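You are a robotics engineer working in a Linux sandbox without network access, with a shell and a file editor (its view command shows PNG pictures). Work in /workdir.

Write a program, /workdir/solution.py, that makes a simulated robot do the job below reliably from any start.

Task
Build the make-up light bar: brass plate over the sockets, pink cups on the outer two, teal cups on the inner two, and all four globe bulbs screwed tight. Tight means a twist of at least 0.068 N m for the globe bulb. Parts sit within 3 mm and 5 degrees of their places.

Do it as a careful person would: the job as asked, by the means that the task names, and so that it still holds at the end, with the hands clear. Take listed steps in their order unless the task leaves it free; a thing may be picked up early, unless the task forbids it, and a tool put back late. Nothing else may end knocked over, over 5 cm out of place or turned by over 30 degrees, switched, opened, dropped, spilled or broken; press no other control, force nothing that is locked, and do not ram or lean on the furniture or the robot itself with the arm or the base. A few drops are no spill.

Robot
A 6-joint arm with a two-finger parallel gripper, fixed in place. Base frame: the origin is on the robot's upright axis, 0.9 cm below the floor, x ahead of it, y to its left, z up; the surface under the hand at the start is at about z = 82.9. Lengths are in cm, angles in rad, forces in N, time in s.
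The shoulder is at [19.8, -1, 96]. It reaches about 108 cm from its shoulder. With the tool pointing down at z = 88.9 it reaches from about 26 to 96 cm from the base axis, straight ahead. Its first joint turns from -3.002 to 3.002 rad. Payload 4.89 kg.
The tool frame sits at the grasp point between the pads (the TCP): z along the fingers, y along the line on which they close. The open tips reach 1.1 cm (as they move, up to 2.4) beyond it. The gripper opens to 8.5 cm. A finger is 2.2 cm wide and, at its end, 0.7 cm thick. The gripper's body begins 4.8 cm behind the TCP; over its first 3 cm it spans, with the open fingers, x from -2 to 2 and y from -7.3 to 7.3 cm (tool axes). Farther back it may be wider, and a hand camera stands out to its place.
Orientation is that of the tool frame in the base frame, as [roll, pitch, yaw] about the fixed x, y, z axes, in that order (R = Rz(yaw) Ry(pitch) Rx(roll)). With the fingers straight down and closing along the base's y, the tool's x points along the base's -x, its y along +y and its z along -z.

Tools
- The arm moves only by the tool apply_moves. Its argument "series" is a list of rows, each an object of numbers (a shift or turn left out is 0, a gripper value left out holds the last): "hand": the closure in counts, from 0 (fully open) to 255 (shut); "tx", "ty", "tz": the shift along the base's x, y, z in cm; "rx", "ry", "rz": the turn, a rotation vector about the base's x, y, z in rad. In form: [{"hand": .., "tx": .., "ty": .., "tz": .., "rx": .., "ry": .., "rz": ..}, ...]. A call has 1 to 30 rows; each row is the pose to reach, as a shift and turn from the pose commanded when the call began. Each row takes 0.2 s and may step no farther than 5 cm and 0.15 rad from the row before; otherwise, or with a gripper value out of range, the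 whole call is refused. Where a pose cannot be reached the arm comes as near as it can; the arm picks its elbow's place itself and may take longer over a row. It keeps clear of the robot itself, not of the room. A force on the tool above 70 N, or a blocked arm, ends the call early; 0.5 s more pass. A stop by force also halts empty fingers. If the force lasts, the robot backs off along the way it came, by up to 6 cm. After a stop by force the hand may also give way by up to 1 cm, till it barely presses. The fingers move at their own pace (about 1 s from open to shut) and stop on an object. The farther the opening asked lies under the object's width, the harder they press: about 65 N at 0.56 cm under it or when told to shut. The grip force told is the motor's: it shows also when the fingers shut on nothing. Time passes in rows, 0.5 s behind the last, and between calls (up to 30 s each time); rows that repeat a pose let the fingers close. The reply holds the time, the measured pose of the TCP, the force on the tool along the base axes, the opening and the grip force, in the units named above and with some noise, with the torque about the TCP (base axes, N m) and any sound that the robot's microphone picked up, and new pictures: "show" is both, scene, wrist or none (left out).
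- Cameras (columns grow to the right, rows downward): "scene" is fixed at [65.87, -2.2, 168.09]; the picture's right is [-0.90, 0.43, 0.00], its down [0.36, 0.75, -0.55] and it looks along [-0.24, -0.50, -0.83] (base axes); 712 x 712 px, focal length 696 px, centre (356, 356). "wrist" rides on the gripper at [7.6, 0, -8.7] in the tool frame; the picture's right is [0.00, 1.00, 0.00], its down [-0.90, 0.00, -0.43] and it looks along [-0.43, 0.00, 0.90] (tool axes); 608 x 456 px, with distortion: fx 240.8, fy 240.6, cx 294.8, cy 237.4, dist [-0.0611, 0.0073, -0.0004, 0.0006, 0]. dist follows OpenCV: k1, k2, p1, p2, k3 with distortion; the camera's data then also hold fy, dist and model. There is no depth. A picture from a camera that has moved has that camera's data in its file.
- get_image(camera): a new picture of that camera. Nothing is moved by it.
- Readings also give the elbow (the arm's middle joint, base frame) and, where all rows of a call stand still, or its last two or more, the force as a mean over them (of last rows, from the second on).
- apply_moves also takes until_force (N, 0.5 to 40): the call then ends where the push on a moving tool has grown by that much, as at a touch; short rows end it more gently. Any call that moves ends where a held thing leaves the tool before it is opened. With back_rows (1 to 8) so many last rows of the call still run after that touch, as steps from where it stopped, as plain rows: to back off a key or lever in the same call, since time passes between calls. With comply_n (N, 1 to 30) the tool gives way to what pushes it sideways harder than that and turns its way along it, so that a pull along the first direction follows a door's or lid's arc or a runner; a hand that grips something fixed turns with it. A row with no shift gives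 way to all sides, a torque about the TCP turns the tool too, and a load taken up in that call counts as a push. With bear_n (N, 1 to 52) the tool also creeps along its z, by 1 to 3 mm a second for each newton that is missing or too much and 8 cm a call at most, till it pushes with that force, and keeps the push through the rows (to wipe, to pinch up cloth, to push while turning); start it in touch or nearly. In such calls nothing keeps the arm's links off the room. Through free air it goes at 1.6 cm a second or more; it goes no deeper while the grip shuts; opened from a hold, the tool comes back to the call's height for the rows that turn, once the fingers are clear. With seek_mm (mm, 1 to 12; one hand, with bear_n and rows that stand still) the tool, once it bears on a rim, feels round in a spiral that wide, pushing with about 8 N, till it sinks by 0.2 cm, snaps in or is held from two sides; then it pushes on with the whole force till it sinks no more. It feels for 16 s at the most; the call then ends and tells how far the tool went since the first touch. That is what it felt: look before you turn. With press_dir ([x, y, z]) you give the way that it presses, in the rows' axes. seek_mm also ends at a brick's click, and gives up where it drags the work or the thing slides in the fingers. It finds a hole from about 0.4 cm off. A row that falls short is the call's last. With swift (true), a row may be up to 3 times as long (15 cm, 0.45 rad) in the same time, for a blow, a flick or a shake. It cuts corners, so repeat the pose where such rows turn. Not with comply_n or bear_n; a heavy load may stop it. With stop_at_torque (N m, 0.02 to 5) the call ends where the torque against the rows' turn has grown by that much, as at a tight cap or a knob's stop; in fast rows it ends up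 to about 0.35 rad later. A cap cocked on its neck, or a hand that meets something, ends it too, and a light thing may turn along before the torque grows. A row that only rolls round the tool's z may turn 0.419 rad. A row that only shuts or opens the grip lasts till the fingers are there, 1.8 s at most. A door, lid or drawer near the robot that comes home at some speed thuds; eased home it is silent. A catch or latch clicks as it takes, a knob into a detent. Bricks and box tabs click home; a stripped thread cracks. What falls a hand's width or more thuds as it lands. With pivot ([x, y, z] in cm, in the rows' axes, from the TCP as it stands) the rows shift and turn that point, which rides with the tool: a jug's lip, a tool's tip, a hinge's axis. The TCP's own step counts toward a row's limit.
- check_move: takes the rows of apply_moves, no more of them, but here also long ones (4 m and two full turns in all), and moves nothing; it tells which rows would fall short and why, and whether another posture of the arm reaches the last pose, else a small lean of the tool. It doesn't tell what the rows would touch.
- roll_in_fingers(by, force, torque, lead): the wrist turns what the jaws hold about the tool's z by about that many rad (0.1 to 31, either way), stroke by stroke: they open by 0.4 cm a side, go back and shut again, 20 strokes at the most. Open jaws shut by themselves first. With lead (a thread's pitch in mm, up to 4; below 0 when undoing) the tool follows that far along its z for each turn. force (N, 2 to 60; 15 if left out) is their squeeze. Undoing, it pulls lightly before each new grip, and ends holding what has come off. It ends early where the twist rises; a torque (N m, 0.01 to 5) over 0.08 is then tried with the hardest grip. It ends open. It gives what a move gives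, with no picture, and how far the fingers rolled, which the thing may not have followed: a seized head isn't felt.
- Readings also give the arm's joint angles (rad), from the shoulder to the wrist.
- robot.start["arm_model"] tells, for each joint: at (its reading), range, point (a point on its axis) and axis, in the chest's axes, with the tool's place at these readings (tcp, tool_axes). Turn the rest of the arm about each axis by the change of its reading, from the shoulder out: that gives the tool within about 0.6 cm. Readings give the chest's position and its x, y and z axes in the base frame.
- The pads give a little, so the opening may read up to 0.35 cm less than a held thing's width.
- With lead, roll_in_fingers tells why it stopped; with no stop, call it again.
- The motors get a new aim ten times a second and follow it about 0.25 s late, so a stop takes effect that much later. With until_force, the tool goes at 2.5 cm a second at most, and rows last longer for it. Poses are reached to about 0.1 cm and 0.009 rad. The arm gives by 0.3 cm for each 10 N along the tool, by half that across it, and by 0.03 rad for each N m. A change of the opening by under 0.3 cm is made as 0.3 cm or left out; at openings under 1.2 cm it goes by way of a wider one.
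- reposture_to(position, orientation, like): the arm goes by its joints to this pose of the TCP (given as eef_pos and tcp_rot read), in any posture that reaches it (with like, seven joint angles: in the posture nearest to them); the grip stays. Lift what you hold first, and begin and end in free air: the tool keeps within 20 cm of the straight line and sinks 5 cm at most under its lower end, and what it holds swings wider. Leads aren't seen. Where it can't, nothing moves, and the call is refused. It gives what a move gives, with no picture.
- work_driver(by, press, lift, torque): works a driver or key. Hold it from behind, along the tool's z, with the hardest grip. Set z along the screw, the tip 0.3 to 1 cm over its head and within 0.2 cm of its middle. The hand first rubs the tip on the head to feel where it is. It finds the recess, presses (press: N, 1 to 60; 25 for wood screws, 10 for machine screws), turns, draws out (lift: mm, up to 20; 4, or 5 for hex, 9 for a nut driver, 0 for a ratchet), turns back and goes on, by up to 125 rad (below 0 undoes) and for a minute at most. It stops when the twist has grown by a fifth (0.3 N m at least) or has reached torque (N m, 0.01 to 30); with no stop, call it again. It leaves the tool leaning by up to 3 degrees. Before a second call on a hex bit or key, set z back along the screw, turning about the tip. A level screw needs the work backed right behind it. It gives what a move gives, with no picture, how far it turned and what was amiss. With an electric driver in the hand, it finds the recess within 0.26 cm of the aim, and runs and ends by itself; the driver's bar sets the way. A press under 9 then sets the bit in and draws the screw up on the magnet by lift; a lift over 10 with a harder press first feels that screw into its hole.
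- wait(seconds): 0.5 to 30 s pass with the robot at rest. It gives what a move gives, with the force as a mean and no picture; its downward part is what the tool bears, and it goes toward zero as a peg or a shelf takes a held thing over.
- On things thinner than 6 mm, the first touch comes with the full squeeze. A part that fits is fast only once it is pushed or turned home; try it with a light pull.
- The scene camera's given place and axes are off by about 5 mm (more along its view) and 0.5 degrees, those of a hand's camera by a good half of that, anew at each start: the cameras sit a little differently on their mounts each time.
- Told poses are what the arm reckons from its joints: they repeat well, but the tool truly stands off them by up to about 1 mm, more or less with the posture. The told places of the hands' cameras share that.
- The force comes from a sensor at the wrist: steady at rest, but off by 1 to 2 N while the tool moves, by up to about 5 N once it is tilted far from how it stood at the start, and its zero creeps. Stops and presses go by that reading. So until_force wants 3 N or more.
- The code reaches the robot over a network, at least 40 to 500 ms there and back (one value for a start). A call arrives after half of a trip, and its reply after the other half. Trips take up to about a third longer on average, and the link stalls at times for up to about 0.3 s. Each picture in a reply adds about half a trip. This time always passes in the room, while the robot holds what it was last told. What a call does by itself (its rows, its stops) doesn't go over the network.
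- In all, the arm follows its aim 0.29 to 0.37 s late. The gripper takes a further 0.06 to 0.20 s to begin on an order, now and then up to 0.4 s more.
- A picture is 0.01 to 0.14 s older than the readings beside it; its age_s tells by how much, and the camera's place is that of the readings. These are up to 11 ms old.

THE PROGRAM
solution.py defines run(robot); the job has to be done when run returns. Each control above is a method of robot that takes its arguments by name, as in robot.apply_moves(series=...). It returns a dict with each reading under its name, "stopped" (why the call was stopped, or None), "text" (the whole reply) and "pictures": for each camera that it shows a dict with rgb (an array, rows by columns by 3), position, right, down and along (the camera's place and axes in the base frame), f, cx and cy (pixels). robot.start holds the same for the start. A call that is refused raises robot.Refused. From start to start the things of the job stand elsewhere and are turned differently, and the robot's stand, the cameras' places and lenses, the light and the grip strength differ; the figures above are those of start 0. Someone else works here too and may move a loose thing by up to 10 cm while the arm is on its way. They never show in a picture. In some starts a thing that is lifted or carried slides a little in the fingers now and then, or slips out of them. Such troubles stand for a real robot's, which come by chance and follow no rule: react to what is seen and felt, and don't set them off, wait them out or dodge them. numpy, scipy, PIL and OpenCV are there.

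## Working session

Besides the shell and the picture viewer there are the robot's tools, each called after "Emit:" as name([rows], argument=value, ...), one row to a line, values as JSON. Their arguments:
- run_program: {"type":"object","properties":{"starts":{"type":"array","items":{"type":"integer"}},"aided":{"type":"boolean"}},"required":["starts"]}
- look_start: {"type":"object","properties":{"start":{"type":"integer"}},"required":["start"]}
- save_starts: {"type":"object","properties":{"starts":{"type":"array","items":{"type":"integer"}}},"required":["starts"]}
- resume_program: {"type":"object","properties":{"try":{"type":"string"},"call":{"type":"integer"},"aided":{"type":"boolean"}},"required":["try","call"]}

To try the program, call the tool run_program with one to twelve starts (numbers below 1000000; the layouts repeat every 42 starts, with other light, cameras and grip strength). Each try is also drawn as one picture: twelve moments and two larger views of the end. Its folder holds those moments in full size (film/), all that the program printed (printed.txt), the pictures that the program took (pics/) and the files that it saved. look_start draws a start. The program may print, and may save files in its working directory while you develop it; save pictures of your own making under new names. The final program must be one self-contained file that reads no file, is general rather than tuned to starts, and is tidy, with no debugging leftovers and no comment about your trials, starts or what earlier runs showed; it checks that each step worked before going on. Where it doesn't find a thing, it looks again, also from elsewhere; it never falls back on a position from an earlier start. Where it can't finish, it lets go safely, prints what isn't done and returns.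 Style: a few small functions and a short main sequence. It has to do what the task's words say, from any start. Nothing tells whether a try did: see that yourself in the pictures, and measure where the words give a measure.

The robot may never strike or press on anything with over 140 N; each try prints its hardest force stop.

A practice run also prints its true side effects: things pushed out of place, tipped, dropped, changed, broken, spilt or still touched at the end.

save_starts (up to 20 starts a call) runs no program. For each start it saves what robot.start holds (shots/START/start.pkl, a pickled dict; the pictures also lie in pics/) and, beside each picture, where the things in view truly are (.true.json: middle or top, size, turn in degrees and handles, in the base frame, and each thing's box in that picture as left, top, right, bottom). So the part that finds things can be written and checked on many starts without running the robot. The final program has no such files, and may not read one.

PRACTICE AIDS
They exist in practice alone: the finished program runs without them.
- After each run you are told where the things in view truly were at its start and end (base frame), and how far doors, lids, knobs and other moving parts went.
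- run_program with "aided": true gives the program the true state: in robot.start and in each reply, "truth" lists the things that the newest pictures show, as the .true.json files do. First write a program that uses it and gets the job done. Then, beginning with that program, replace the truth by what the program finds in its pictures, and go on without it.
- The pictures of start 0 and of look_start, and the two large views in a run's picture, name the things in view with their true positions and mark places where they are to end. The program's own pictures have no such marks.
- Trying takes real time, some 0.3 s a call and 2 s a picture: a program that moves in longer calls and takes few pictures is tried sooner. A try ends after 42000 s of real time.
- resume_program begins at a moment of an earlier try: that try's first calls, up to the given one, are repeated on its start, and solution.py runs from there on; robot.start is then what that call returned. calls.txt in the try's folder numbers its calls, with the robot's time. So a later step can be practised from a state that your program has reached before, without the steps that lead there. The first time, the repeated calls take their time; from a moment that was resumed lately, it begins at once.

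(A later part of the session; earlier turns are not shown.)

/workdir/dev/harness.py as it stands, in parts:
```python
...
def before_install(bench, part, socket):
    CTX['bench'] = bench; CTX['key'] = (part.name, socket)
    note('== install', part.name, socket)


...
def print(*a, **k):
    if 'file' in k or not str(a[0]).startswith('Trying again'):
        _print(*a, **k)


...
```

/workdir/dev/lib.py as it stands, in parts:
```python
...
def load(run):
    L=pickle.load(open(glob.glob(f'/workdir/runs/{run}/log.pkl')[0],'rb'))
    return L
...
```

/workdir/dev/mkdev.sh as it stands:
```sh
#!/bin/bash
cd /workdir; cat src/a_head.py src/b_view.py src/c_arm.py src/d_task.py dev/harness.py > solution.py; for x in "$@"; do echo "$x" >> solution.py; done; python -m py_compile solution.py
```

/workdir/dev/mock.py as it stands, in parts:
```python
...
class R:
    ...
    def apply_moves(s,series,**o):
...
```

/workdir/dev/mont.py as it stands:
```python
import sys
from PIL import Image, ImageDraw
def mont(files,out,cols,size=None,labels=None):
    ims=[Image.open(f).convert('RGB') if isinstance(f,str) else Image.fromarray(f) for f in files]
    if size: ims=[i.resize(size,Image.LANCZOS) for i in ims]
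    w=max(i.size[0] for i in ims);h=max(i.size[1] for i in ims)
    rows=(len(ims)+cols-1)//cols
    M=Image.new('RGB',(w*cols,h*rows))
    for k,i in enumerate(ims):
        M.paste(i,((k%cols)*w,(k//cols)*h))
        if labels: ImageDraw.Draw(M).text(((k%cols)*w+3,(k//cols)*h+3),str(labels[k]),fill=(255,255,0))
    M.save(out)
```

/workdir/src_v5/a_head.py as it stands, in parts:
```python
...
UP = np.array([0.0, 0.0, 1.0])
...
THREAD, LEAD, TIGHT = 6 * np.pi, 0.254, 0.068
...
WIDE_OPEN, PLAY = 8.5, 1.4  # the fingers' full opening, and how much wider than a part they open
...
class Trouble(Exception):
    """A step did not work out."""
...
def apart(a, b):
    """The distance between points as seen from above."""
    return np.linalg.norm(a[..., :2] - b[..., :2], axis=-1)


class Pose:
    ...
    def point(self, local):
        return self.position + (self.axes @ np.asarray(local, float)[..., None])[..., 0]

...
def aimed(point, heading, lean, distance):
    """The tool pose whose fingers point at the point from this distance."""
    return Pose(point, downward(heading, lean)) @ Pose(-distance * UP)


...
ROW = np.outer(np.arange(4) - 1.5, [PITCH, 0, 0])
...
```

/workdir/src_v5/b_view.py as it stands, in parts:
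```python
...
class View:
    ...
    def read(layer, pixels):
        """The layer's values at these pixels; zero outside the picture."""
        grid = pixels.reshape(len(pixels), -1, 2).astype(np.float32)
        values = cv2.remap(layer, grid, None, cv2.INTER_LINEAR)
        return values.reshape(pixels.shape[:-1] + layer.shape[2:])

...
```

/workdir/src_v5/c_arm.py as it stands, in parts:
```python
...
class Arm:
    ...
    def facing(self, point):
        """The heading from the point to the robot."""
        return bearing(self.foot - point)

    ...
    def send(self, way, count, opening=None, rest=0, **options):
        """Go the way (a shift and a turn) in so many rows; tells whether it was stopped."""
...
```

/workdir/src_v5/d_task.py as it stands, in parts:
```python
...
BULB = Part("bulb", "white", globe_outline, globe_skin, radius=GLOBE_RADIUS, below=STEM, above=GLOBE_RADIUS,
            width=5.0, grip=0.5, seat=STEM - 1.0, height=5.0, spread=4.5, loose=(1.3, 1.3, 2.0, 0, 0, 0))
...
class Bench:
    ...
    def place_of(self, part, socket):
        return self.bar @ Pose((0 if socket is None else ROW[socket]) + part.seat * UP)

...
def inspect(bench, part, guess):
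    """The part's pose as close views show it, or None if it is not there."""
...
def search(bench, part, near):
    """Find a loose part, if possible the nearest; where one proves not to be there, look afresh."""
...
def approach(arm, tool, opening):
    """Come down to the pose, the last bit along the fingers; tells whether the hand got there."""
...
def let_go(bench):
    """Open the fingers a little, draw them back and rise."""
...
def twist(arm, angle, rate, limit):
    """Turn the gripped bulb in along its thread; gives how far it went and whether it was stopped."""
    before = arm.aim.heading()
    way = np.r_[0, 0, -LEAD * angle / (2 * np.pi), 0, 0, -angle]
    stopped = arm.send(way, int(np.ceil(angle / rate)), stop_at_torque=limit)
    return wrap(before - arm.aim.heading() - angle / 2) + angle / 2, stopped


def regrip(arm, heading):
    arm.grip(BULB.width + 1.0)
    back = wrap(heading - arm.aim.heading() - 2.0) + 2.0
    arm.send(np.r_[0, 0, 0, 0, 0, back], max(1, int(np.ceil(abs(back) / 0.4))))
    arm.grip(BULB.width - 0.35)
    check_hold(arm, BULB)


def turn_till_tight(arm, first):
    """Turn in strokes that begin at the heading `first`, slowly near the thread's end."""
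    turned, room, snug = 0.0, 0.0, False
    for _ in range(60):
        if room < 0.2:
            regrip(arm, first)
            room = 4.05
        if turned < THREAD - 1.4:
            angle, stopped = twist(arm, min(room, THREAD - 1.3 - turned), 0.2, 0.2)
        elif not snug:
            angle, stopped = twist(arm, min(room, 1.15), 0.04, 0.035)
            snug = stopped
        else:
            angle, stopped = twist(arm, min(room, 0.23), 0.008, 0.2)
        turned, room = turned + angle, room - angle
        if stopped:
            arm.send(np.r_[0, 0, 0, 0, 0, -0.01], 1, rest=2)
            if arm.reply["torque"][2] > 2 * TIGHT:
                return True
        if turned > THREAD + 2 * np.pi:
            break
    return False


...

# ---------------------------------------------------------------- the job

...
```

```bash
cd /workdir && cat > solution.py <<'E'
import numpy as np
def show(tag,r):
    print(tag, r['tcp_rot'][2], 'F', r['contact_force'], 'T', r['torque'], r['gripper_force'], (r['stopped'] or '')[:20])
def run(robot):
    for i in range(6):
        show('nudge', robot.apply_moves(series=[{'rz':-0.01}]*3))
    show('wait', robot.wait(seconds=1))
    show('open', robot.apply_moves(series=[{'hand':75}]*3))
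    for i in range(3):
        show('wait', robot.wait(seconds=1))
E
cd dev; python - <<'E'
from lib import *
Z=[];T=[]
for run in sorted(glob.glob('/workdir/runs/03[79]_*')):
    L=[l for l in load(run.split('/')[-1]) if l[0]=='apply_moves']
    z=[];seq=[]
    for i,(n,k,r) in enumerate(L):
        if 'stop_at_torque' in k and 'hand' in L[i-1][1]['series'][0]: z.append(L[i-3][2]['torque'][2])
        if 'stop_at_torque' in k and r['stopped']: seq.append(f"{'s' if k['stop_at_torque']<.1 else 'T'}{r['torque'][2]:.2f}>{L[i+1][2]['torque'][2]:.2f}")
    print(run[-9:], 'zero %.2f %.2f'%(min(z),max(z)),' '.join(x for x in seq if x[0]=='T'))
E
```

```text
_start204 zero 0.01 0.03 T0.10>0.21 T0.07>0.22 T0.12>0.19 T0.13>0.19
_start215 zero -0.02 0.00 T0.00>0.22 T0.02>0.22 T0.01>0.22 T-0.01>0.22
_start226 zero -0.01 0.02 T0.01>0.25 T0.02>0.23 T0.01>0.22 T0.00>0.23
_start234 zero 0.00 0.03 T0.06>0.31 T0.02>0.24 T0.02>0.24 T0.03>0.24
_start235 zero -0.04 -0.01 T0.04>0.21 T0.05>0.24 T0.05>0.24 T0.07>0.26
_start239 zero 0.00 0.04 T0.05>0.22 T0.07>0.31 T0.06>0.31 T0.07>0.25
_start245 zero -0.02 0.00 T0.04>0.21 T0.03>0.29 T0.04>0.26 T0.03>0.28
_start264 zero -0.01 0.03 T0.01>0.25 T0.01>0.24 T0.01>0.24 T-0.01>0.22
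_start269 zero -0.02 0.02 T0.00>0.17 T0.03>0.19 T0.04>0.23 T0.01>0.19
7_start75 zero 0.01 0.03 T0.04>0.23 T0.03>0.24 T0.05>0.26 T0.04>0.26
7_start82 zero -0.01 0.04 T0.09>0.21 T0.10>0.31 T0.09>0.28 T0.11>0.30
7_start83 zero -0.02 0.01 T0.04>0.21 T0.06>0.21 T0.04>0.19 T0.04>0.23
start1005 zero 0.00 0.03 T0.06>0.25 T0.07>0.22 T0.07>0.30 T0.07>0.24
start1006 zero -0.03 0.03 T0.06>0.27 T0.12>0.30 T0.05>0.27 T0.10>0.26
start1009 zero -0.03 0.02 T0.06>0.29 T0.06>0.19 T0.05>0.27 T0.02>0.23
```

Emit:
resume_program(try="048_start1027", call=313, aided=true)

```text
start 1027: the program ran to its end; ended at 707 s after 11 calls; force stops 0; side effects: none; picture: runs/050_start1027/film.png
truly, at the start (base frame, cm): brass cover plate middle [26.2, -68.5, 84.3], turned 171.0 degrees; fluted socket cup middle [67.1, -61.7, 83.4], turned -75.0 degrees; fluted socket cup middle [59.3, -70.6, 84.6], turned 171.0 degrees; fluted socket cup middle [57.1, -83.6, 84.6], turned 171.0 degrees; fluted socket cup middle [58.2, -77.1, 84.6], turned 171.0 degrees; globe bulb middle [33.8, -79.1, 87.9], turned 171.0 degrees; globe bulb middle [25.9, -77.8, 87.9], turned 171.0 degrees; globe bulb middle [18.0, -76.5, 87.9], turned 171.0 degrees; globe bulb middle [10.1, -75.2, 87.9], turned 171.0 degrees; light bar base middle [27.6, -59.6, 85.9], turned 171.0 degrees; light bar work board middle [35.7, -70.1, 84.1], turned 171.0 degrees; curling wand switch middle [-3.1, -62.7, 86.8], turned to -0.0 degrees (shut 0.0, open 50.0)
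truly, at the end (base frame, cm): brass cover plate middle [27.6, -59.6, 85.3], turned 171.0 degrees; fluted socket cup middle [40.2, -61.8, 87.1], turned -117.0 degrees; fluted socket cup middle [23.5, -59.1, 87.1], turned 137.0 degrees; fluted socket cup middle [31.9, -60.4, 87.1], turned 136.0 degrees; fluted socket cup middle [15.1, -57.6, 87.1], turned 141.0 degrees; globe bulb middle [33.8, -79.1, 87.9], turned 171.0 degrees; globe bulb middle [25.9, -77.8, 87.9], turned 171.0 degrees; globe bulb middle [23.5, -59.0, 90.4], turned 161.0 degrees; globe bulb middle [15.1, -57.6, 90.4], turned 171.0 degrees; light bar base middle [27.7, -59.7, 85.9], turned 171.0 degrees; light bar work board middle [35.7, -70.1, 84.1], turned 171.0 degrees; curling wand switch middle [-3.1, -62.7, 86.8], turned to -0.0 degrees (shut 0.0, open 50.0); rechargeable cell middle [-4.9, -73.1, 83.2], turned -169.0 degrees; curling wand middle [-13.0, -61.6, 84.2], turned 171.0 degrees; nail lamp button middle [17.7, -93.5, 93.3], slid to -0.0 (shut 0.0, open 0.3); wax heat dial middle [45.8, -86.1, 86.4], turned to 0.0 degrees (shut 0.0, open 140.0)
truly, parts that move: curling wand switch turns from 0 (shut) to 50 (open) degrees: -0 at the start, -0 to -0 on the way, -0 at the end; nail lamp button slides from 0 (shut) to 3 (open) mm: -0 at the start, -0 to -0 on the way, -0 at the end; wax heat dial turns from 0 (shut) to 140 (open) degrees: 0 at the start, 0 to 0 on the way, 0 at the end
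nudge 1.197 F [-0.7, -0.8, -0.6] T [0.12, -0.06, 0.13] 17.9 
nudge 1.19 F [-1.0, -0.8, -0.8] T [0.13, -0.07, 0.38] 17.8 
nudge 1.185 F [-1.0, -1.0, -0.8] T [0.13, -0.08, 0.44] 17.4 
nudge 1.171 F [-0.9, -1.0, -0.8] T [0.13, -0.06, 0.36] 17.7 
nudge 1.166 F [-1.1, -0.7, -1.2] T [0.1, -0.09, 0.41] 18.1 
nudge 1.152 F [-0.9, -0.8, -1.0] T [0.12, -0.07, 0.36] 17.6 
wait 1.152 F [-0.9, -0.8, -1.0] T [0.12, -0.08, 0.36] 17.7 
open 1.143 F [-0.5, -0.8, -0.8] T [0.1, -0.05, -0.01] 0.1 
wait 1.143 F [-0.6, -0.9, -1.0] T [0.12, -0.06, 0.0] 0.0 
wait 1.143 F [-0.7, -0.9, -0.9] T [0.13, -0.08, 0.0] 0.0 
wait 1.143 F [-0.5, -1.1, -0.7] T [0.16, -0.05, -0.01] 0.1
```

```bash
cd /workdir && python - <<'E'
import re,glob,numpy as np
o=[]
for f in glob.glob('runs/03[5-9]_*/notes.txt'):
    key=None
    for l in open(f):
        if '== install' in l: key=l.split('== install')[1].split()
        m=re.search(r'sits q \S+ \[(.*?)\]',l)
        if m and key and key[0]=='bulb':
            p=np.array(m.group(1).split(),float); last=np.hypot(p[0]-(int(key[1])-1.5)*8.5,p[1]-9)
        if 'sits -> True' in l and key[0]=='bulb': o.append(last)
print(len(o),np.sort(o)[-6:].round(2),np.median(o))
D='src/d_task.py'
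s=open(D).read(); i=s.index('def turn_till_tight'); j=s.index('# ---------------------------------------------------------------- the job')
s=s[:i]+'''def resists(arm):
    """Whether the bulb holds against twice the twist asked for, tried in a few tiny turns."""
    for angle in (0.01, 0.005, 0.005, 0.01):
        arm.send(np.r_[0, 0, 0, 0, 0, -angle], 1, rest=2)
        if arm.reply["torque"][2] > 2 * TIGHT:
            return True
    return False


def turn_till_tight(arm, first):
    """Turn in strokes that begin at the heading `first`, slowly near the thread's end."""
    turned, room, snug, stopped = 0.0, 0.0, False, False
    for _ in range(60):
        if room < 0.2:
            regrip(arm, first)
            room = 4.05
        if snug:
            angle, stopped = twist(arm, min(room, 0.23), 0.008, 0.2)
        elif turned < THREAD - 1.4:
            angle, stopped = twist(arm, min(room, THREAD - 1.3 - turned), 0.2, 0.2)
        else:
            angle, snug = twist(arm, min(room, 1.15), 0.04, 0.035)
        turned, room = turned + angle, room - angle
        if stopped or turned > THREAD + 2 * np.pi:
            break
    return resists(arm)


def globe_height(bench, socket):
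    """Look how high the globe stands over its socket; if it has moved aside, so has the bar."""
    top, globe = bench.bar.point(ROW[socket]), inspect(bench, BULB, bench.place_of(BULB, socket))
    if globe is None:
        raise Trouble("the bulb is not to be seen in its socket")
    if apart(globe.position, top) > 0.6:
        bench.bar += (globe.position - top) * [1, 1, 0]
    return globe.position[2] - top[2]


def screw(bench, socket):
    """Screw in the bulb that stands in the socket; tells whether it is felt tight and seen sunk."""
    arm, height = bench.arm, globe_height(bench, socket)
    globe = bench.bar.point(ROW[socket] + height * UP)
    first = arm.facing(globe) + 2.0
    if not approach(arm, aimed(globe, first, 0, BULB.grip), BULB.width + PLAY):
        raise Trouble("something is in the way round the bulb")
    tight = turn_till_tight(arm, first)
    let_go(bench)
    return tight and globe_height(bench, socket) < BULB.seat - 0.35


'''+s[j:]
open(D,'w').write(s)
E
bash dev/mkdev.sh "traced('globe_height', lambda r,b,k: note('  GLOBE %.2f'%r, b.bar.position, [t['centre'] for t in newest_truth() if 'bar base' in t['name']]))"
```

```text
60 [0.08 0.08 0.09 0.1  0.11 0.14] 0.03802775637731958
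```

Emit:
run_program(starts=[1027,1030], aided=true)

```text
start 1027: the program ran to its end; ended at 927 s after 436 calls; force stops 0; side effects: none; picture: runs/051_start1027/film.png
truly, at the start (base frame, cm): brass cover plate middle [26.2, -68.5, 84.3], turned 171.0 degrees; fluted socket cup middle [67.1, -61.7, 83.4], turned -75.0 degrees; fluted socket cup middle [59.3, -70.6, 84.6], turned 171.0 degrees; fluted socket cup middle [57.1, -83.6, 84.6], turned 171.0 degrees; fluted socket cup middle [58.2, -77.1, 84.6], turned 171.0 degrees; globe bulb middle [33.8, -79.1, 87.9], turned 171.0 degrees; globe bulb middle [25.9, -77.8, 87.9], turned 171.0 degrees; globe bulb middle [18.0, -76.5, 87.9], turned 171.0 degrees; globe bulb middle [10.1, -75.2, 87.9], turned 171.0 degrees; light bar base middle [27.6, -59.6, 85.9], turned 171.0 degrees; light bar work board middle [35.7, -70.1, 84.1], turned 171.0 degrees; curling wand switch middle [-3.1, -62.7, 86.8], turned to -0.0 degrees (shut 0.0, open 50.0)
truly, at the end (base frame, cm): brass cover plate middle [27.7, -59.7, 85.3], turned 170.0 degrees; fluted socket cup middle [40.3, -61.8, 87.1], turned -121.0 degrees; fluted socket cup middle [23.4, -59.0, 87.1], turned 134.0 degrees; fluted socket cup middle [31.9, -60.4, 87.1], turned 129.0 degrees; fluted socket cup middle [15.1, -57.5, 87.1], turned 134.0 degrees; globe bulb middle [40.2, -61.8, 90.4], turned 151.0 degrees; globe bulb middle [31.9, -60.4, 90.4], turned 162.0 degrees; globe bulb middle [23.5, -59.0, 90.4], turned 161.0 degrees; globe bulb middle [15.1, -57.6, 90.4], turned 171.0 degrees; light bar base middle [27.7, -59.7, 85.9], turned 171.0 degrees; light bar work board middle [35.7, -70.1, 84.1], turned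 171.0 degrees; wax heat dial middle [45.8, -86.1, 86.4], turned to 0.0 degrees (shut 0.0, open 140.0); wax warmer middle [44.3, -94.8, 86.1], turned 171.0 degrees; nail lamp button middle [17.7, -93.5, 93.3], slid to -0.0 (shut 0.0, open 0.3); roller heater switch middle [60.1, -91.3, 85.2], turned to -0.0 degrees (shut 0.0, open 50.0); hair dryer middle [70.9, -81.0, 86.0], turned 171.0 degrees
truly, parts that move: curling wand switch turns from 0 (shut) to 50 (open) degrees: -0 at the start, -0 to -0 on the way, -0 at the end; nail lamp button slides from 0 (shut) to 3 (open) mm: -0 at the start, -0 to -0 on the way, -0 at the end; wax heat dial turns from 0 (shut) to 140 (open) degrees: 0 at the start, 0 to 0 on the way, 0 at the end; roller heater switch turns from 0 (shut) to 50 (open) degrees: -0 at the start, -0 to -0 on the way, -0 at the end; hair dryer switch turns from 0 (shut) to 50 (open) degrees: -0 at the start, -0 to -0 on the way, -0 at the end; roller heater lid turns from 0 (shut) to 95 (open) degrees: -0 at the start, -0 to -0 on the way, -0 at the end; sprung minus contact slides from 0 (shut) to 4 (open) mm: -0 at the start, -0 to -0 on the way, -0 at the end; cleaner start button slides from 0 (shut) to 3 (open) mm: -0 at the start, -0 to -0 on the way, -0 at the end
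The light bar is built.

start 1030: the program ran to its end; ended at 982 s after 459 calls; force stops 0; side effects: none; picture: runs/051_start1030/film.png
truly, at the start (base frame, cm): brass cover plate middle [30.6, -61.4, 83.4], turned -180.0 degrees; fluted socket cup middle [65.9, -47.4, 83.2], turned 47.0 degrees; fluted socket cup middle [63.6, -57.9, 83.7], turned -180.0 degrees; fluted socket cup middle [63.7, -71.1, 83.7], turned -180.0 degrees; fluted socket cup middle [63.7, -64.5, 83.7], turned -180.0 degrees; globe bulb middle [39.9, -70.5, 87.0], turned -180.0 degrees; globe bulb middle [31.9, -70.5, 87.0], turned -180.0 degrees; globe bulb middle [23.9, -70.6, 87.0], turned -180.0 degrees; globe bulb middle [15.9, -70.6, 87.0], turned -180.0 degrees
truly, at the end (base frame, cm): brass cover plate middle [30.5, -52.5, 84.4], turned -180.0 degrees; fluted socket cup middle [43.3, -52.5, 86.2], turned 6.0 degrees; fluted socket cup middle [26.3, -52.5, 86.2], turned 141.0 degrees; fluted socket cup middle [34.8, -52.5, 86.2], turned 147.0 degrees; fluted socket cup middle [17.7, -52.5, 86.2], turned 148.0 degrees; globe bulb middle [43.2, -52.4, 89.5], turned 161.0 degrees; globe bulb middle [34.7, -52.5, 89.5], turned 171.0 degrees; globe bulb middle [26.2, -52.5, 89.5], turned -179.0 degrees; globe bulb middle [17.7, -52.5, 89.5], turned -180.0 degrees; light bar base middle [30.5, -52.5, 85.0], turned -180.0 degrees; light bar work board middle [40.2, -61.4, 83.2], turned -180.0 degrees; wax heat dial middle [52.9, -75.4, 85.5], turned to 0.0 degrees (shut 0.0, open 140.0); wax warmer middle [53.0, -84.2, 85.2], turned -180.0 degrees; nail lamp button middle [26.5, -87.4, 92.4], slid to -0.0 (shut 0.0, open 0.3); roller heater switch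 middle [67.9, -78.1, 84.3], turned to -0.0 degrees (shut 0.0, open 50.0); nail lamp middle [32.0, -85.3, 86.7], turned -180.0 degrees
truly, parts that move: nail lamp button slides from 0 (shut) to 3 (open) mm: -0 at the start, -0 to -0 on the way, -0 at the end; wax heat dial turns from 0 (shut) to 140 (open) degrees: 0 at the start, 0 to 0 on the way, 0 at the end; curling wand switch turns from 0 (shut) to 50 (open) degrees: -0 at the start, -0 to -0 on the way, -0 at the end; roller heater switch turns from 0 (shut) to 50 (open) degrees: -0 at the start, -0 to -0 on the way, -0 at the end; hair dryer switch turns from 0 (shut) to 50 (open) degrees: -0 at the start, -0 to -0 on the way, -0 at the end; roller heater lid turns from 0 (shut) to 95 (open) degrees: -0 at the start, -0 to -0 on the way, -0 at the end; sprung minus contact slides from 0 (shut) to 4 (open) mm: -0 at the start, -0 to -0 on the way, -0 at the end
The light bar is built.
```

```bash
cd /workdir && cp final_candidate_2.py solution.py; for d in $(ls -d runs/*_start1027 | tail -1) $(ls -d runs/*_start1030 | tail -1); do echo $d; grep -h 'GLOBE\| tight \|TROUBLE\|SEEK\|SLID' $d/notes.txt | cut -c1-130; done
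```

```text
runs/051_start1027
256 360.1   GLOBE 4.49 [ 27.65 -59.65  88.04] [[27.7, -59.6, 85.9]]
284 449.1   tight True [0.05, -0.03, 0.14]
294 460.7   GLOBE 3.73 [ 27.65 -59.65  88.04] [[27.7, -59.6, 85.9]]
343 514.8   GLOBE 4.55 [ 27.69 -59.65  88.04] [[27.7, -59.6, 85.9]]
371 601.3   tight True [0.13, -0.1, 0.16]
381 612.8   GLOBE 3.77 [ 27.69 -59.65  88.04] [[27.7, -59.6, 85.9]]
432 667.8   GLOBE 4.54 [ 27.69 -59.65  88.04] [[27.7, -59.7, 85.9]]
460 754.3   tight True [0.09, -0.12, 0.14]
470 765.8   GLOBE 3.76 [ 27.69 -59.65  88.04] [[27.7, -59.7, 85.9]]
520 820.5   GLOBE 4.46 [ 27.65 -59.71  88.04] [[27.7, -59.6, 85.9]]
548 909.5   tight True [0.18, -0.14, 0.22]
558 921.1   GLOBE 3.73 [ 27.65 -59.71  88.04] [[27.7, -59.7, 85.9]]
runs/051_start1030
54 65.3   SLID [ 0.12  0.02 -0.05] [ 0.01 -0.01  0.  ]
133 207.8 SEEK  tool went since the first touch: [-0.23, 0.12, -0.29]
142 222.4 SEEK 0, 0.0, 0.0], [0.0, 1.0, 0.0], [0.0, 0.0, 1.0]]
151 252.1 SEEK tool went since the first touch: [-0.15, -0.05, -0.49]
187 307.5 SEEK 0, 0.0, 0.0], [0.0, 1.0, 0.0], [0.0, 0.0, 1.0]]
281 419.3   GLOBE 4.49 [ 30.46 -52.54  87.13] [[30.5, -52.5, 85.0]]
312 523.0   tight True [0.03, 0.02, 0.22]
322 533.9   GLOBE 3.75 [ 30.46 -52.54  87.13] [[30.5, -52.5, 85.0]]
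371 585.7   GLOBE 4.54 [ 30.47 -52.51  87.13] [[30.5, -52.5, 85.0]]
399 670.4   tight True [0.0, -0.01, 0.19]
409 681.6   GLOBE 3.74 [ 30.47 -52.51  87.13] [[30.5, -52.5, 85.0]]
458 733.2   GLOBE 4.57 [ 30.48 -52.5   87.13] [[30.5, -52.5, 85.0]]
486 818.3   tight True [0.07, -0.02, 0.21]
496 829.3   GLOBE 3.75 [ 30.48 -52.5   87.13] [[30.5, -52.5, 85.0]]
545 881.3   GLOBE 4.45 [ 30.45 -52.5   87.13] [[30.5, -52.5, 85.0]]
573 965.6   tight True [0.06, -0.03, 0.22]
583 976.5   GLOBE 3.72 [ 30.45 -52.5   87.13] [[30.5, -52.5, 85.0]]
```

```bash
cd /workdir && ls && wc -l src/*.py && ls runs | tail -8 && cat runs/051_start1030/notes.txt | sed -n 1,200p | cut -c1-220
```

```text
__pycache__
dev
final_candidate_1.py
final_candidate_2.py
pics
runs
shots
solution.py
src
src_v1
src_v2
src_v3
src_v4
src_v5
start0
  178 src/a_head.py
  176 src/b_view.py
  123 src/c_arm.py
  564 src/d_task.py
 1041 total
048_start1031
048_start1032
048_start1033
048_start1034
049_start1027
050_start1027
051_start1027
051_start1030
19 31.8 sightings 23
19 31.8 calib [0.284, 0.082, 0.115, 0.004, -0.001, -0.004] [ 30.56 -52.35  87.13] [ 0.35 -0.28 -0.06]
19 31.8 == install brass plate None
25 36.6   survey brass plate [[-0.0, -0.0, 1.3]]
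37 36.6   survey bulb [[-6.9, -9.4, 5.4], [9.4, -9.5, 5.3], [1.2, -9.4, 5.4], [-15.1, -9.5, 5.3]]
43 44.5   inspect q 1.41 [ 0.01 -0.03  1.4 ] tilt 0.1 err (array([ 0.03,  0.02, -0.09]), 0)
49 59.3   picked 5.6 47.7 [0.02 0.   0.91] lean 0.00 slant 0.00 head 180
54 65.3   in_hand q 0.61 [ 0.12  0.02 -0.05] tilt 1.0 err (array([-0.05,  0.03, -0.1 ]), 0)
54 65.3   SLID [ 0.12  0.02 -0.05] [ 0.01 -0.01  0.  ]
56 71.1   seated [ 0.16 -0.13 -0.04] [0.0, -0.3, -1.0]
65 83.7   sits q 0.90 [0.03 8.95 2.64] tilt 1.8 err (array([-0.11,  0.02,  0.15]), 0)
66 83.7   sits q 0.69 [-8.47  8.97  2.68] tilt 2.1 err (array([-8.61, -0.  ,  0.19]), 0)
67 83.7   sits q 0.90 [0.03 8.95 2.64] tilt 1.8 err (array([-0.11,  0.02,  0.15]), 0)
68 83.7   sits q 0.72 [8.54 8.91 2.53] tilt 1.3 err (array([8.39, 0.03, 0.04]), 0)
68 83.7   sits -> True
68 83.7 == install pink cup 0
76 90.2   survey pink cup [[35.1, 14.0, 1.8], [32.8, -3.2, 2.4]]
82 104.5   inspect q 1.29 [32.96 -3.29  2.13] tilt 1.4 err (array([-0.09,  0.09,  0.08]), 0)
88 116.5   picked 3.39 47.2 [ 0.05 -0.    1.45] lean 0.00 slant 0.00 head 122
93 125.4   in_hand q 1.04 [ 0.09  0.01 -0.03] tilt 1.3 err (array([0.  , 0.13, 0.15]), 0)
95 130.9   seated [ 0.02 -0.04  0.11] [-0.5, -0.2, 0.5]
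104 141.3   sits q 0.96 [-12.77   8.91   4.62] tilt 2.4 err (array([0.01, 0.03, 0.08]), 0)
105 141.3   sits q 0.97 [-12.8    8.93   4.61] tilt 3.8 err (array([0.03, 0.03, 0.07]), 0)
105 141.3   sits -> True
105 141.3 == install pink cup 3
113 147.0   survey pink cup [[35.1, 14.1, 1.8], [56.0, 1.5, -1.1]]
119 164.7   inspect q 1.14 [35.26 14.1   1.51] tilt 13.6 err (array([ 0.05,  0.2 , -0.01]), 23)
125 177.8   picked 3.53 48.7 [ 0.07 -0.    1.44] lean 0.24 slant 0.00 head 134
130 185.3   in_hand q 0.74 [ 0.07  0.01 -0.01] tilt 5.8 err (array([ 0.07, -0.01,  0.03]), 15)
133 207.8 SEEK  tool went since the first touch: [-0.23, 0.12, -0.29]
chest position: [0.0, -0.0, 95.99]
chest axes: [[1.0, 0.0, 0.0], [0.0, 1.0, -0.0001], [0.0, 0.0001, 1.0]]
139 214.8   in_hand q 0.78 [0.04 0.01 0.02] tilt 5.4 err (array([ 0.02,  0.04, -0.01]), 13)
142 222.4 STOP stopped in row 4: it sank and bears again, or is held from two sides; the commanded pose i [12.9   8.99  6.85]
142 222.4 SEEK 0, 0.0, 0.0], [0.0, 1.0, 0.0], [0.0, 0.0, 1.0]]
stopped in row 4: it sank and bears again, or is held from two sides; the commanded pose is now the measured one
148 229.4   in_hand q 0.78 [0.06 0.   0.04] tilt 5.8 err (array([ 0.04,  0.06, -0.01]), 13)
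151 252.1 SEEK tool went since the first touch: [-0.15, -0.05, -0.49]
chest position: [0.0, -0.0, 95.99]
chest axes: [[1.0, 0.0, 0.0], [0.0, 1.0, -0.0001], [0.0, 0.0001, 1.0]]
152 253.4   seated [ 0.08 -0.11  0.42] [4.1, -0.9, -1.0]
161 264.9   sits q 0.92 [12.87  8.83  4.51] tilt 2.9 err (array([ 0.01, -0.03, -0.03]), 0)
162 264.9   sits q 0.92 [12.86  8.83  4.5 ] tilt 2.9 err (array([ 0.01, -0.03, -0.04]), 0)
162 264.9   sits -> True
162 264.9 == install teal cup 1
167 269.5   survey teal cup [[32.8, -9.7, 2.6], [33.0, 3.2, 2.1]]
173 275.7   inspect q 1.24 [33.07  3.18  2.02] tilt 0.4 err (array([-0.02, -0.01, -0.02]), 0)
179 287.5   picked 3.36 43.5 [-0.19  0.    1.51] lean 0.02 slant 0.02 head 129
184 295.6   in_hand q 1.06 [ 0.08  0.01 -0.11] tilt 1.1 err (array([0.02, 0.09, 0.08]), 1)
187 307.5 STOP stopped in row 4: it sank and bears again, or is held from two sides; the commanded pose i [-4.05  9.12  6.07]
187 307.5 SEEK 0, 0.0, 0.0], [0.0, 1.0, 0.0], [0.0, 0.0, 1.0]]
stopped in row 4: it sank and bears again, or is held from two sides; the commanded pose is now the measured one
188 308.7   seated [ 0.15 -0.07  0.06] [0.0, 0.0, 0.4]
197 319.2   sits q 0.99 [-4.05  8.93  4.54] tilt 3.2 err (array([-0.03, -0.02, -0.  ]), 0)
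198 319.2   sits q 0.99 [-4.05  8.93  4.54] tilt 3.2 err (array([-0.02, -0.02, -0.  ]), 0)
198 319.2   sits -> True
198 319.2 == install teal cup 2
203 324.5   survey teal cup [[32.9, -9.5, 2.5]]
209 330.9   inspect q 1.19 [33.04 -9.81  2.  ] tilt 2.0 err (array([-0.03, -0.  , -0.05]), 0)
215 344.1   picked 3.39 47.4 [ 0.04 -0.    1.55] lean 0.20 slant 0.20 head 123
220 351.9   in_hand q 1.03 [ 0.09  0.04 -0.17] tilt 0.6 err (array([-0.05,  0.16,  0.14]), 0)
222 357.5   seated [ 0.06 -0.06  0.02] [-0.2, -0.7, 0.2]
231 368.3   sits q 0.99 [4.28 8.95 4.56] tilt 0.8 err (array([-0.04,  0.05,  0.02]), 0)
232 368.3   sits q 0.99 [4.28 8.95 4.56] tilt 0.8 err (array([-0.04,  0.04,  0.02]), 0)
232 368.3   sits -> True
232 368.3 == install bulb 0
243 372.8   survey bulb [[-7.0, -9.4, 5.4], [-15.1, -9.5, 5.3], [9.4, -9.4, 5.3], [1.2, -9.4, 5.4]]
249 379.4   inspect q 1.38 [-14.84  -9.21   5.72] tilt 0.0 err (array([-0.06, -0.01, -0.07]), 0)
256 392.3   picked 4.97 27.8 [ 0.01 -0.    0.48] lean 0.25 slant 0.25 head 90
261 398.5   in_hand q 0.89 [-0.09  0.04 -0.03] tilt 0.0 err (array([ 0.02, -0.1 , -0.  ]), 0)
262 398.5   with_stem q 0.66 [-12.7    0.9   11.19] tilt 1.0 err (array([-0. , -0.1, -0. ]), 0)
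264 403.2   seated [0.03 0.01 0.04] [-0.3, -1.7, -2.3]
273 413.6   sits q 1.39 [-12.74   9.     8.98] tilt 0.0 err (array([ 0.02, -0.02, -0.01]), 0)
274 413.6   sits q 1.39 [-12.74   9.     8.98] tilt 0.0 err (array([ 0.02, -0.02, -0.01]), 0)
274 413.6   sits -> True
280 419.3   inspect q 1.40 [-12.76   9.02   8.96] tilt 0.0 err (array([ 0.  , -0.  , -0.03]), 0)
281 419.3   GLOBE 4.49 [ 30.46 -52.54  87.13] [[30.5, -52.5, 85.0]]
306 488.8   twist 0.167 True 0.04 -0.01 [0.1, -0.7, 0.1]
307 495.5   twist 0.230 False 0.008 0.0 [0.2, -0.4, 0.2]
308 502.2   twist 0.230 False 0.008 -0.01 [0.2, 0.0, -0.1]
309 508.9   twist 0.230 False 0.008 0.02 [-0.3, -0.5, -0.1]
310 515.5   twist 0.230 False 0.008 0.03 [0.0, -0.5, 0.0]
311 521.5   twist 0.192 True 0.008 0.0 [0.1, 0.0, -0.5]
312 523.0   tight True [0.03, 0.02, 0.22]
321 533.9   inspect q 1.39 [-12.75   8.97   8.22] tilt 0.0 err (array([ 0.01, -0.05, -0.07]), 0)
322 533.9   GLOBE 3.75 [ 30.46 -52.54  87.13] [[30.5, -52.5, 85.0]]
322 533.9 == install bulb 1
333 538.2   survey bulb [[-6.9, -9.4, 5.4], [9.4, -9.4, 5.4], [1.2, -9.4, 5.5]]
339 544.8   inspect q 1.36 [-6.83 -9.15  5.79] tilt 0.0 err (array([-0.06, -0.03,  0.  ]), 0)
346 558.0   picked 4.97 23.9 [0.03 0.   0.58] lean 0.25 slant 0.25 head 89
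351 564.3   in_hand q 1.04 [-0.09  0.04  0.05] tilt 0.2 err (array([ 0.01, -0.1 , -0.03]), 0)
352 564.3   with_stem q 0.63 [-4.21  0.87 11.16] tilt 0.5 err (array([-0.  , -0.09, -0.03]), 0)
354 569.2   seated [ 0.02 -0.04  0.14] [0.2, -0.8, -0.2]
363 580.0   sits q 1.41 [-4.26  8.97  8.98] tilt 0.0 err (array([ 0.  ,  0.03, -0.01]), 0)
364 580.0   sits q 1.40 [-4.26  8.97  8.98] tilt 0.0 err (array([ 0.  ,  0.03, -0.01]), 0)
364 580.0   sits -> True
370 585.7   inspect q 1.41 [-4.26  8.98  9.01] tilt 0.0 err (array([0.01, 0.04, 0.02]), 0)
371 585.7   GLOBE 4.54 [ 30.47 -52.51  87.13] [[30.5, -52.5, 85.0]]
396 658.5   twist 0.968 True 0.04 -0.05 [-0.6, -0.6, -0.2]
397 665.1   twist 0.230 False 0.008 0.05 [-0.4, -0.7, -0.2]
398 668.9   twist 0.096 True 0.008 0.01 [-0.2, 0.2, -0.2]
399 670.4   tight True [0.0, -0.01, 0.19]
408 681.6   inspect q 1.41 [-4.26  8.98  8.21] tilt 0.0 err (array([ 0.  , -0.06, -0.08]), 0)
409 681.6   GLOBE 3.74 [ 30.47 -52.51  87.13] [[30.5, -52.5, 85.0]]
409 681.6 == install bulb 2
420 685.7   survey bulb [[9.3, -9.4, 5.4], [1.2, -9.5, 5.4]]
426 692.3   inspect q 1.39 [ 1.17 -9.19  5.78] tilt 0.0 err (array([-0.05,  0.  , -0.02]), 0)
433 705.5   picked 4.97 23.5 [0.02 0.   0.53] lean 0.25 slant 0.25 head 100
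438 711.6   in_hand q 1.07 [-0.1  -0.    0.04] tilt 0.1 err (array([-0.04, -0.11, -0.03]), 0)
439 711.6   with_stem q 0.65 [ 4.24  0.87 11.16] tilt 0.6 err (array([-0.03, -0.11, -0.03]), 0)
441 716.7   seated [-0.   -0.03  0.13] [0.1, -1.0, 0.2]
450 727.4   sits q 1.39 [4.23 8.99 8.96] tilt 0.0 err (array([ 0.01,  0.02, -0.04]), 0)
451 727.4   sits q 1.39 [4.23 8.99 8.96] tilt 0.0 err (array([ 0.01,  0.02, -0.03]), 0)
451 727.4   sits -> True
457 733.2   inspect q 1.39 [4.24 9.01 9.04] tilt 0.0 err (array([0.02, 0.04, 0.05]), 0)
458 733.2   GLOBE 4.57 [ 30.48 -52.5   87.13] [[30.5, -52.5, 85.0]]
483 805.6   twist 0.928 True 0.04 -0.05 [0.0, -0.2, -0.6]
484 812.3   twist 0.230 False 0.008 0.04 [0.1, -0.1, 0.1]
485 816.8   twist 0.128 True 0.008 -0.01 [-0.2, 0.2, -0.2]
486 818.3   tight True [0.07, -0.02, 0.21]
495 829.3   inspect q 1.37 [4.24 9.   8.22] tilt 0.0 err (array([-0.08,  0.03, -0.07]), 0)
496 829.3   GLOBE 3.75 [ 30.48 -52.5   87.13] [[30.5, -52.5, 85.0]]
496 829.3 == install bulb 3
507 833.4   survey bulb [[9.4, -9.4, 5.3]]
513 840.4   inspect q 1.36 [ 9.16 -9.18  5.74] tilt 0.0 err (array([-0.05, -0.02, -0.05]), 0)
520 853.4   picked 4.97 23.3 [0.   0.   0.47] lean 0.26 slant 0.26 head 110
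525 859.5   in_hand q 1.04 [-0.11 -0.01  0.05] tilt 0.5 err (array([-0.07, -0.14, -0.02]), 0)
526 859.5   with_stem q 0.65 [12.71  0.89 11.17] tilt 0.5 err (array([-0.07, -0.13, -0.02]), 0)
528 864.6   seated [ 0.01 -0.01  0.09] [-0.5, -1.4, 0.0]
537 875.5   sits q 1.33 [12.77  8.97  8.94] tilt 0.0 err (array([ 0.01, -0.05, -0.05]), 0)
538 875.5   sits q 1.33 [12.77  8.97  8.94] tilt 0.0 err (array([ 0.01, -0.05, -0.05]), 0)
538 875.5   sits -> True
544 881.3   inspect q 1.34 [12.76  8.95  8.92] tilt 0.0 err (array([ 0.01, -0.06, -0.07]), 0)
545 881.3   GLOBE 4.45 [ 30.45 -52.5   87.13] [[30.5, -52.5, 85.0]]
570 954.2   twist 1.001 True 0.04 -0.08 [0.0, -0.9, -0.2]
571 961.2   twist 0.230 False 0.008 0.05 [-0.4, -0.9, -0.4]
572 964.1   twist 0.062 True 0.008 0.02 [0.2, -0.6, -0.5]
573 965.6   tight True [0.06, -0.03, 0.22]
582 976.5   inspect q 1.32 [12.78  8.96  8.19] tilt 0.0 err (array([ 0.03, -0.06, -0.11]), 0)
583 976.5   GLOBE 3.72 [ 30.45 -52.5   87.13] [[30.5, -52.5, 85.0]]
```

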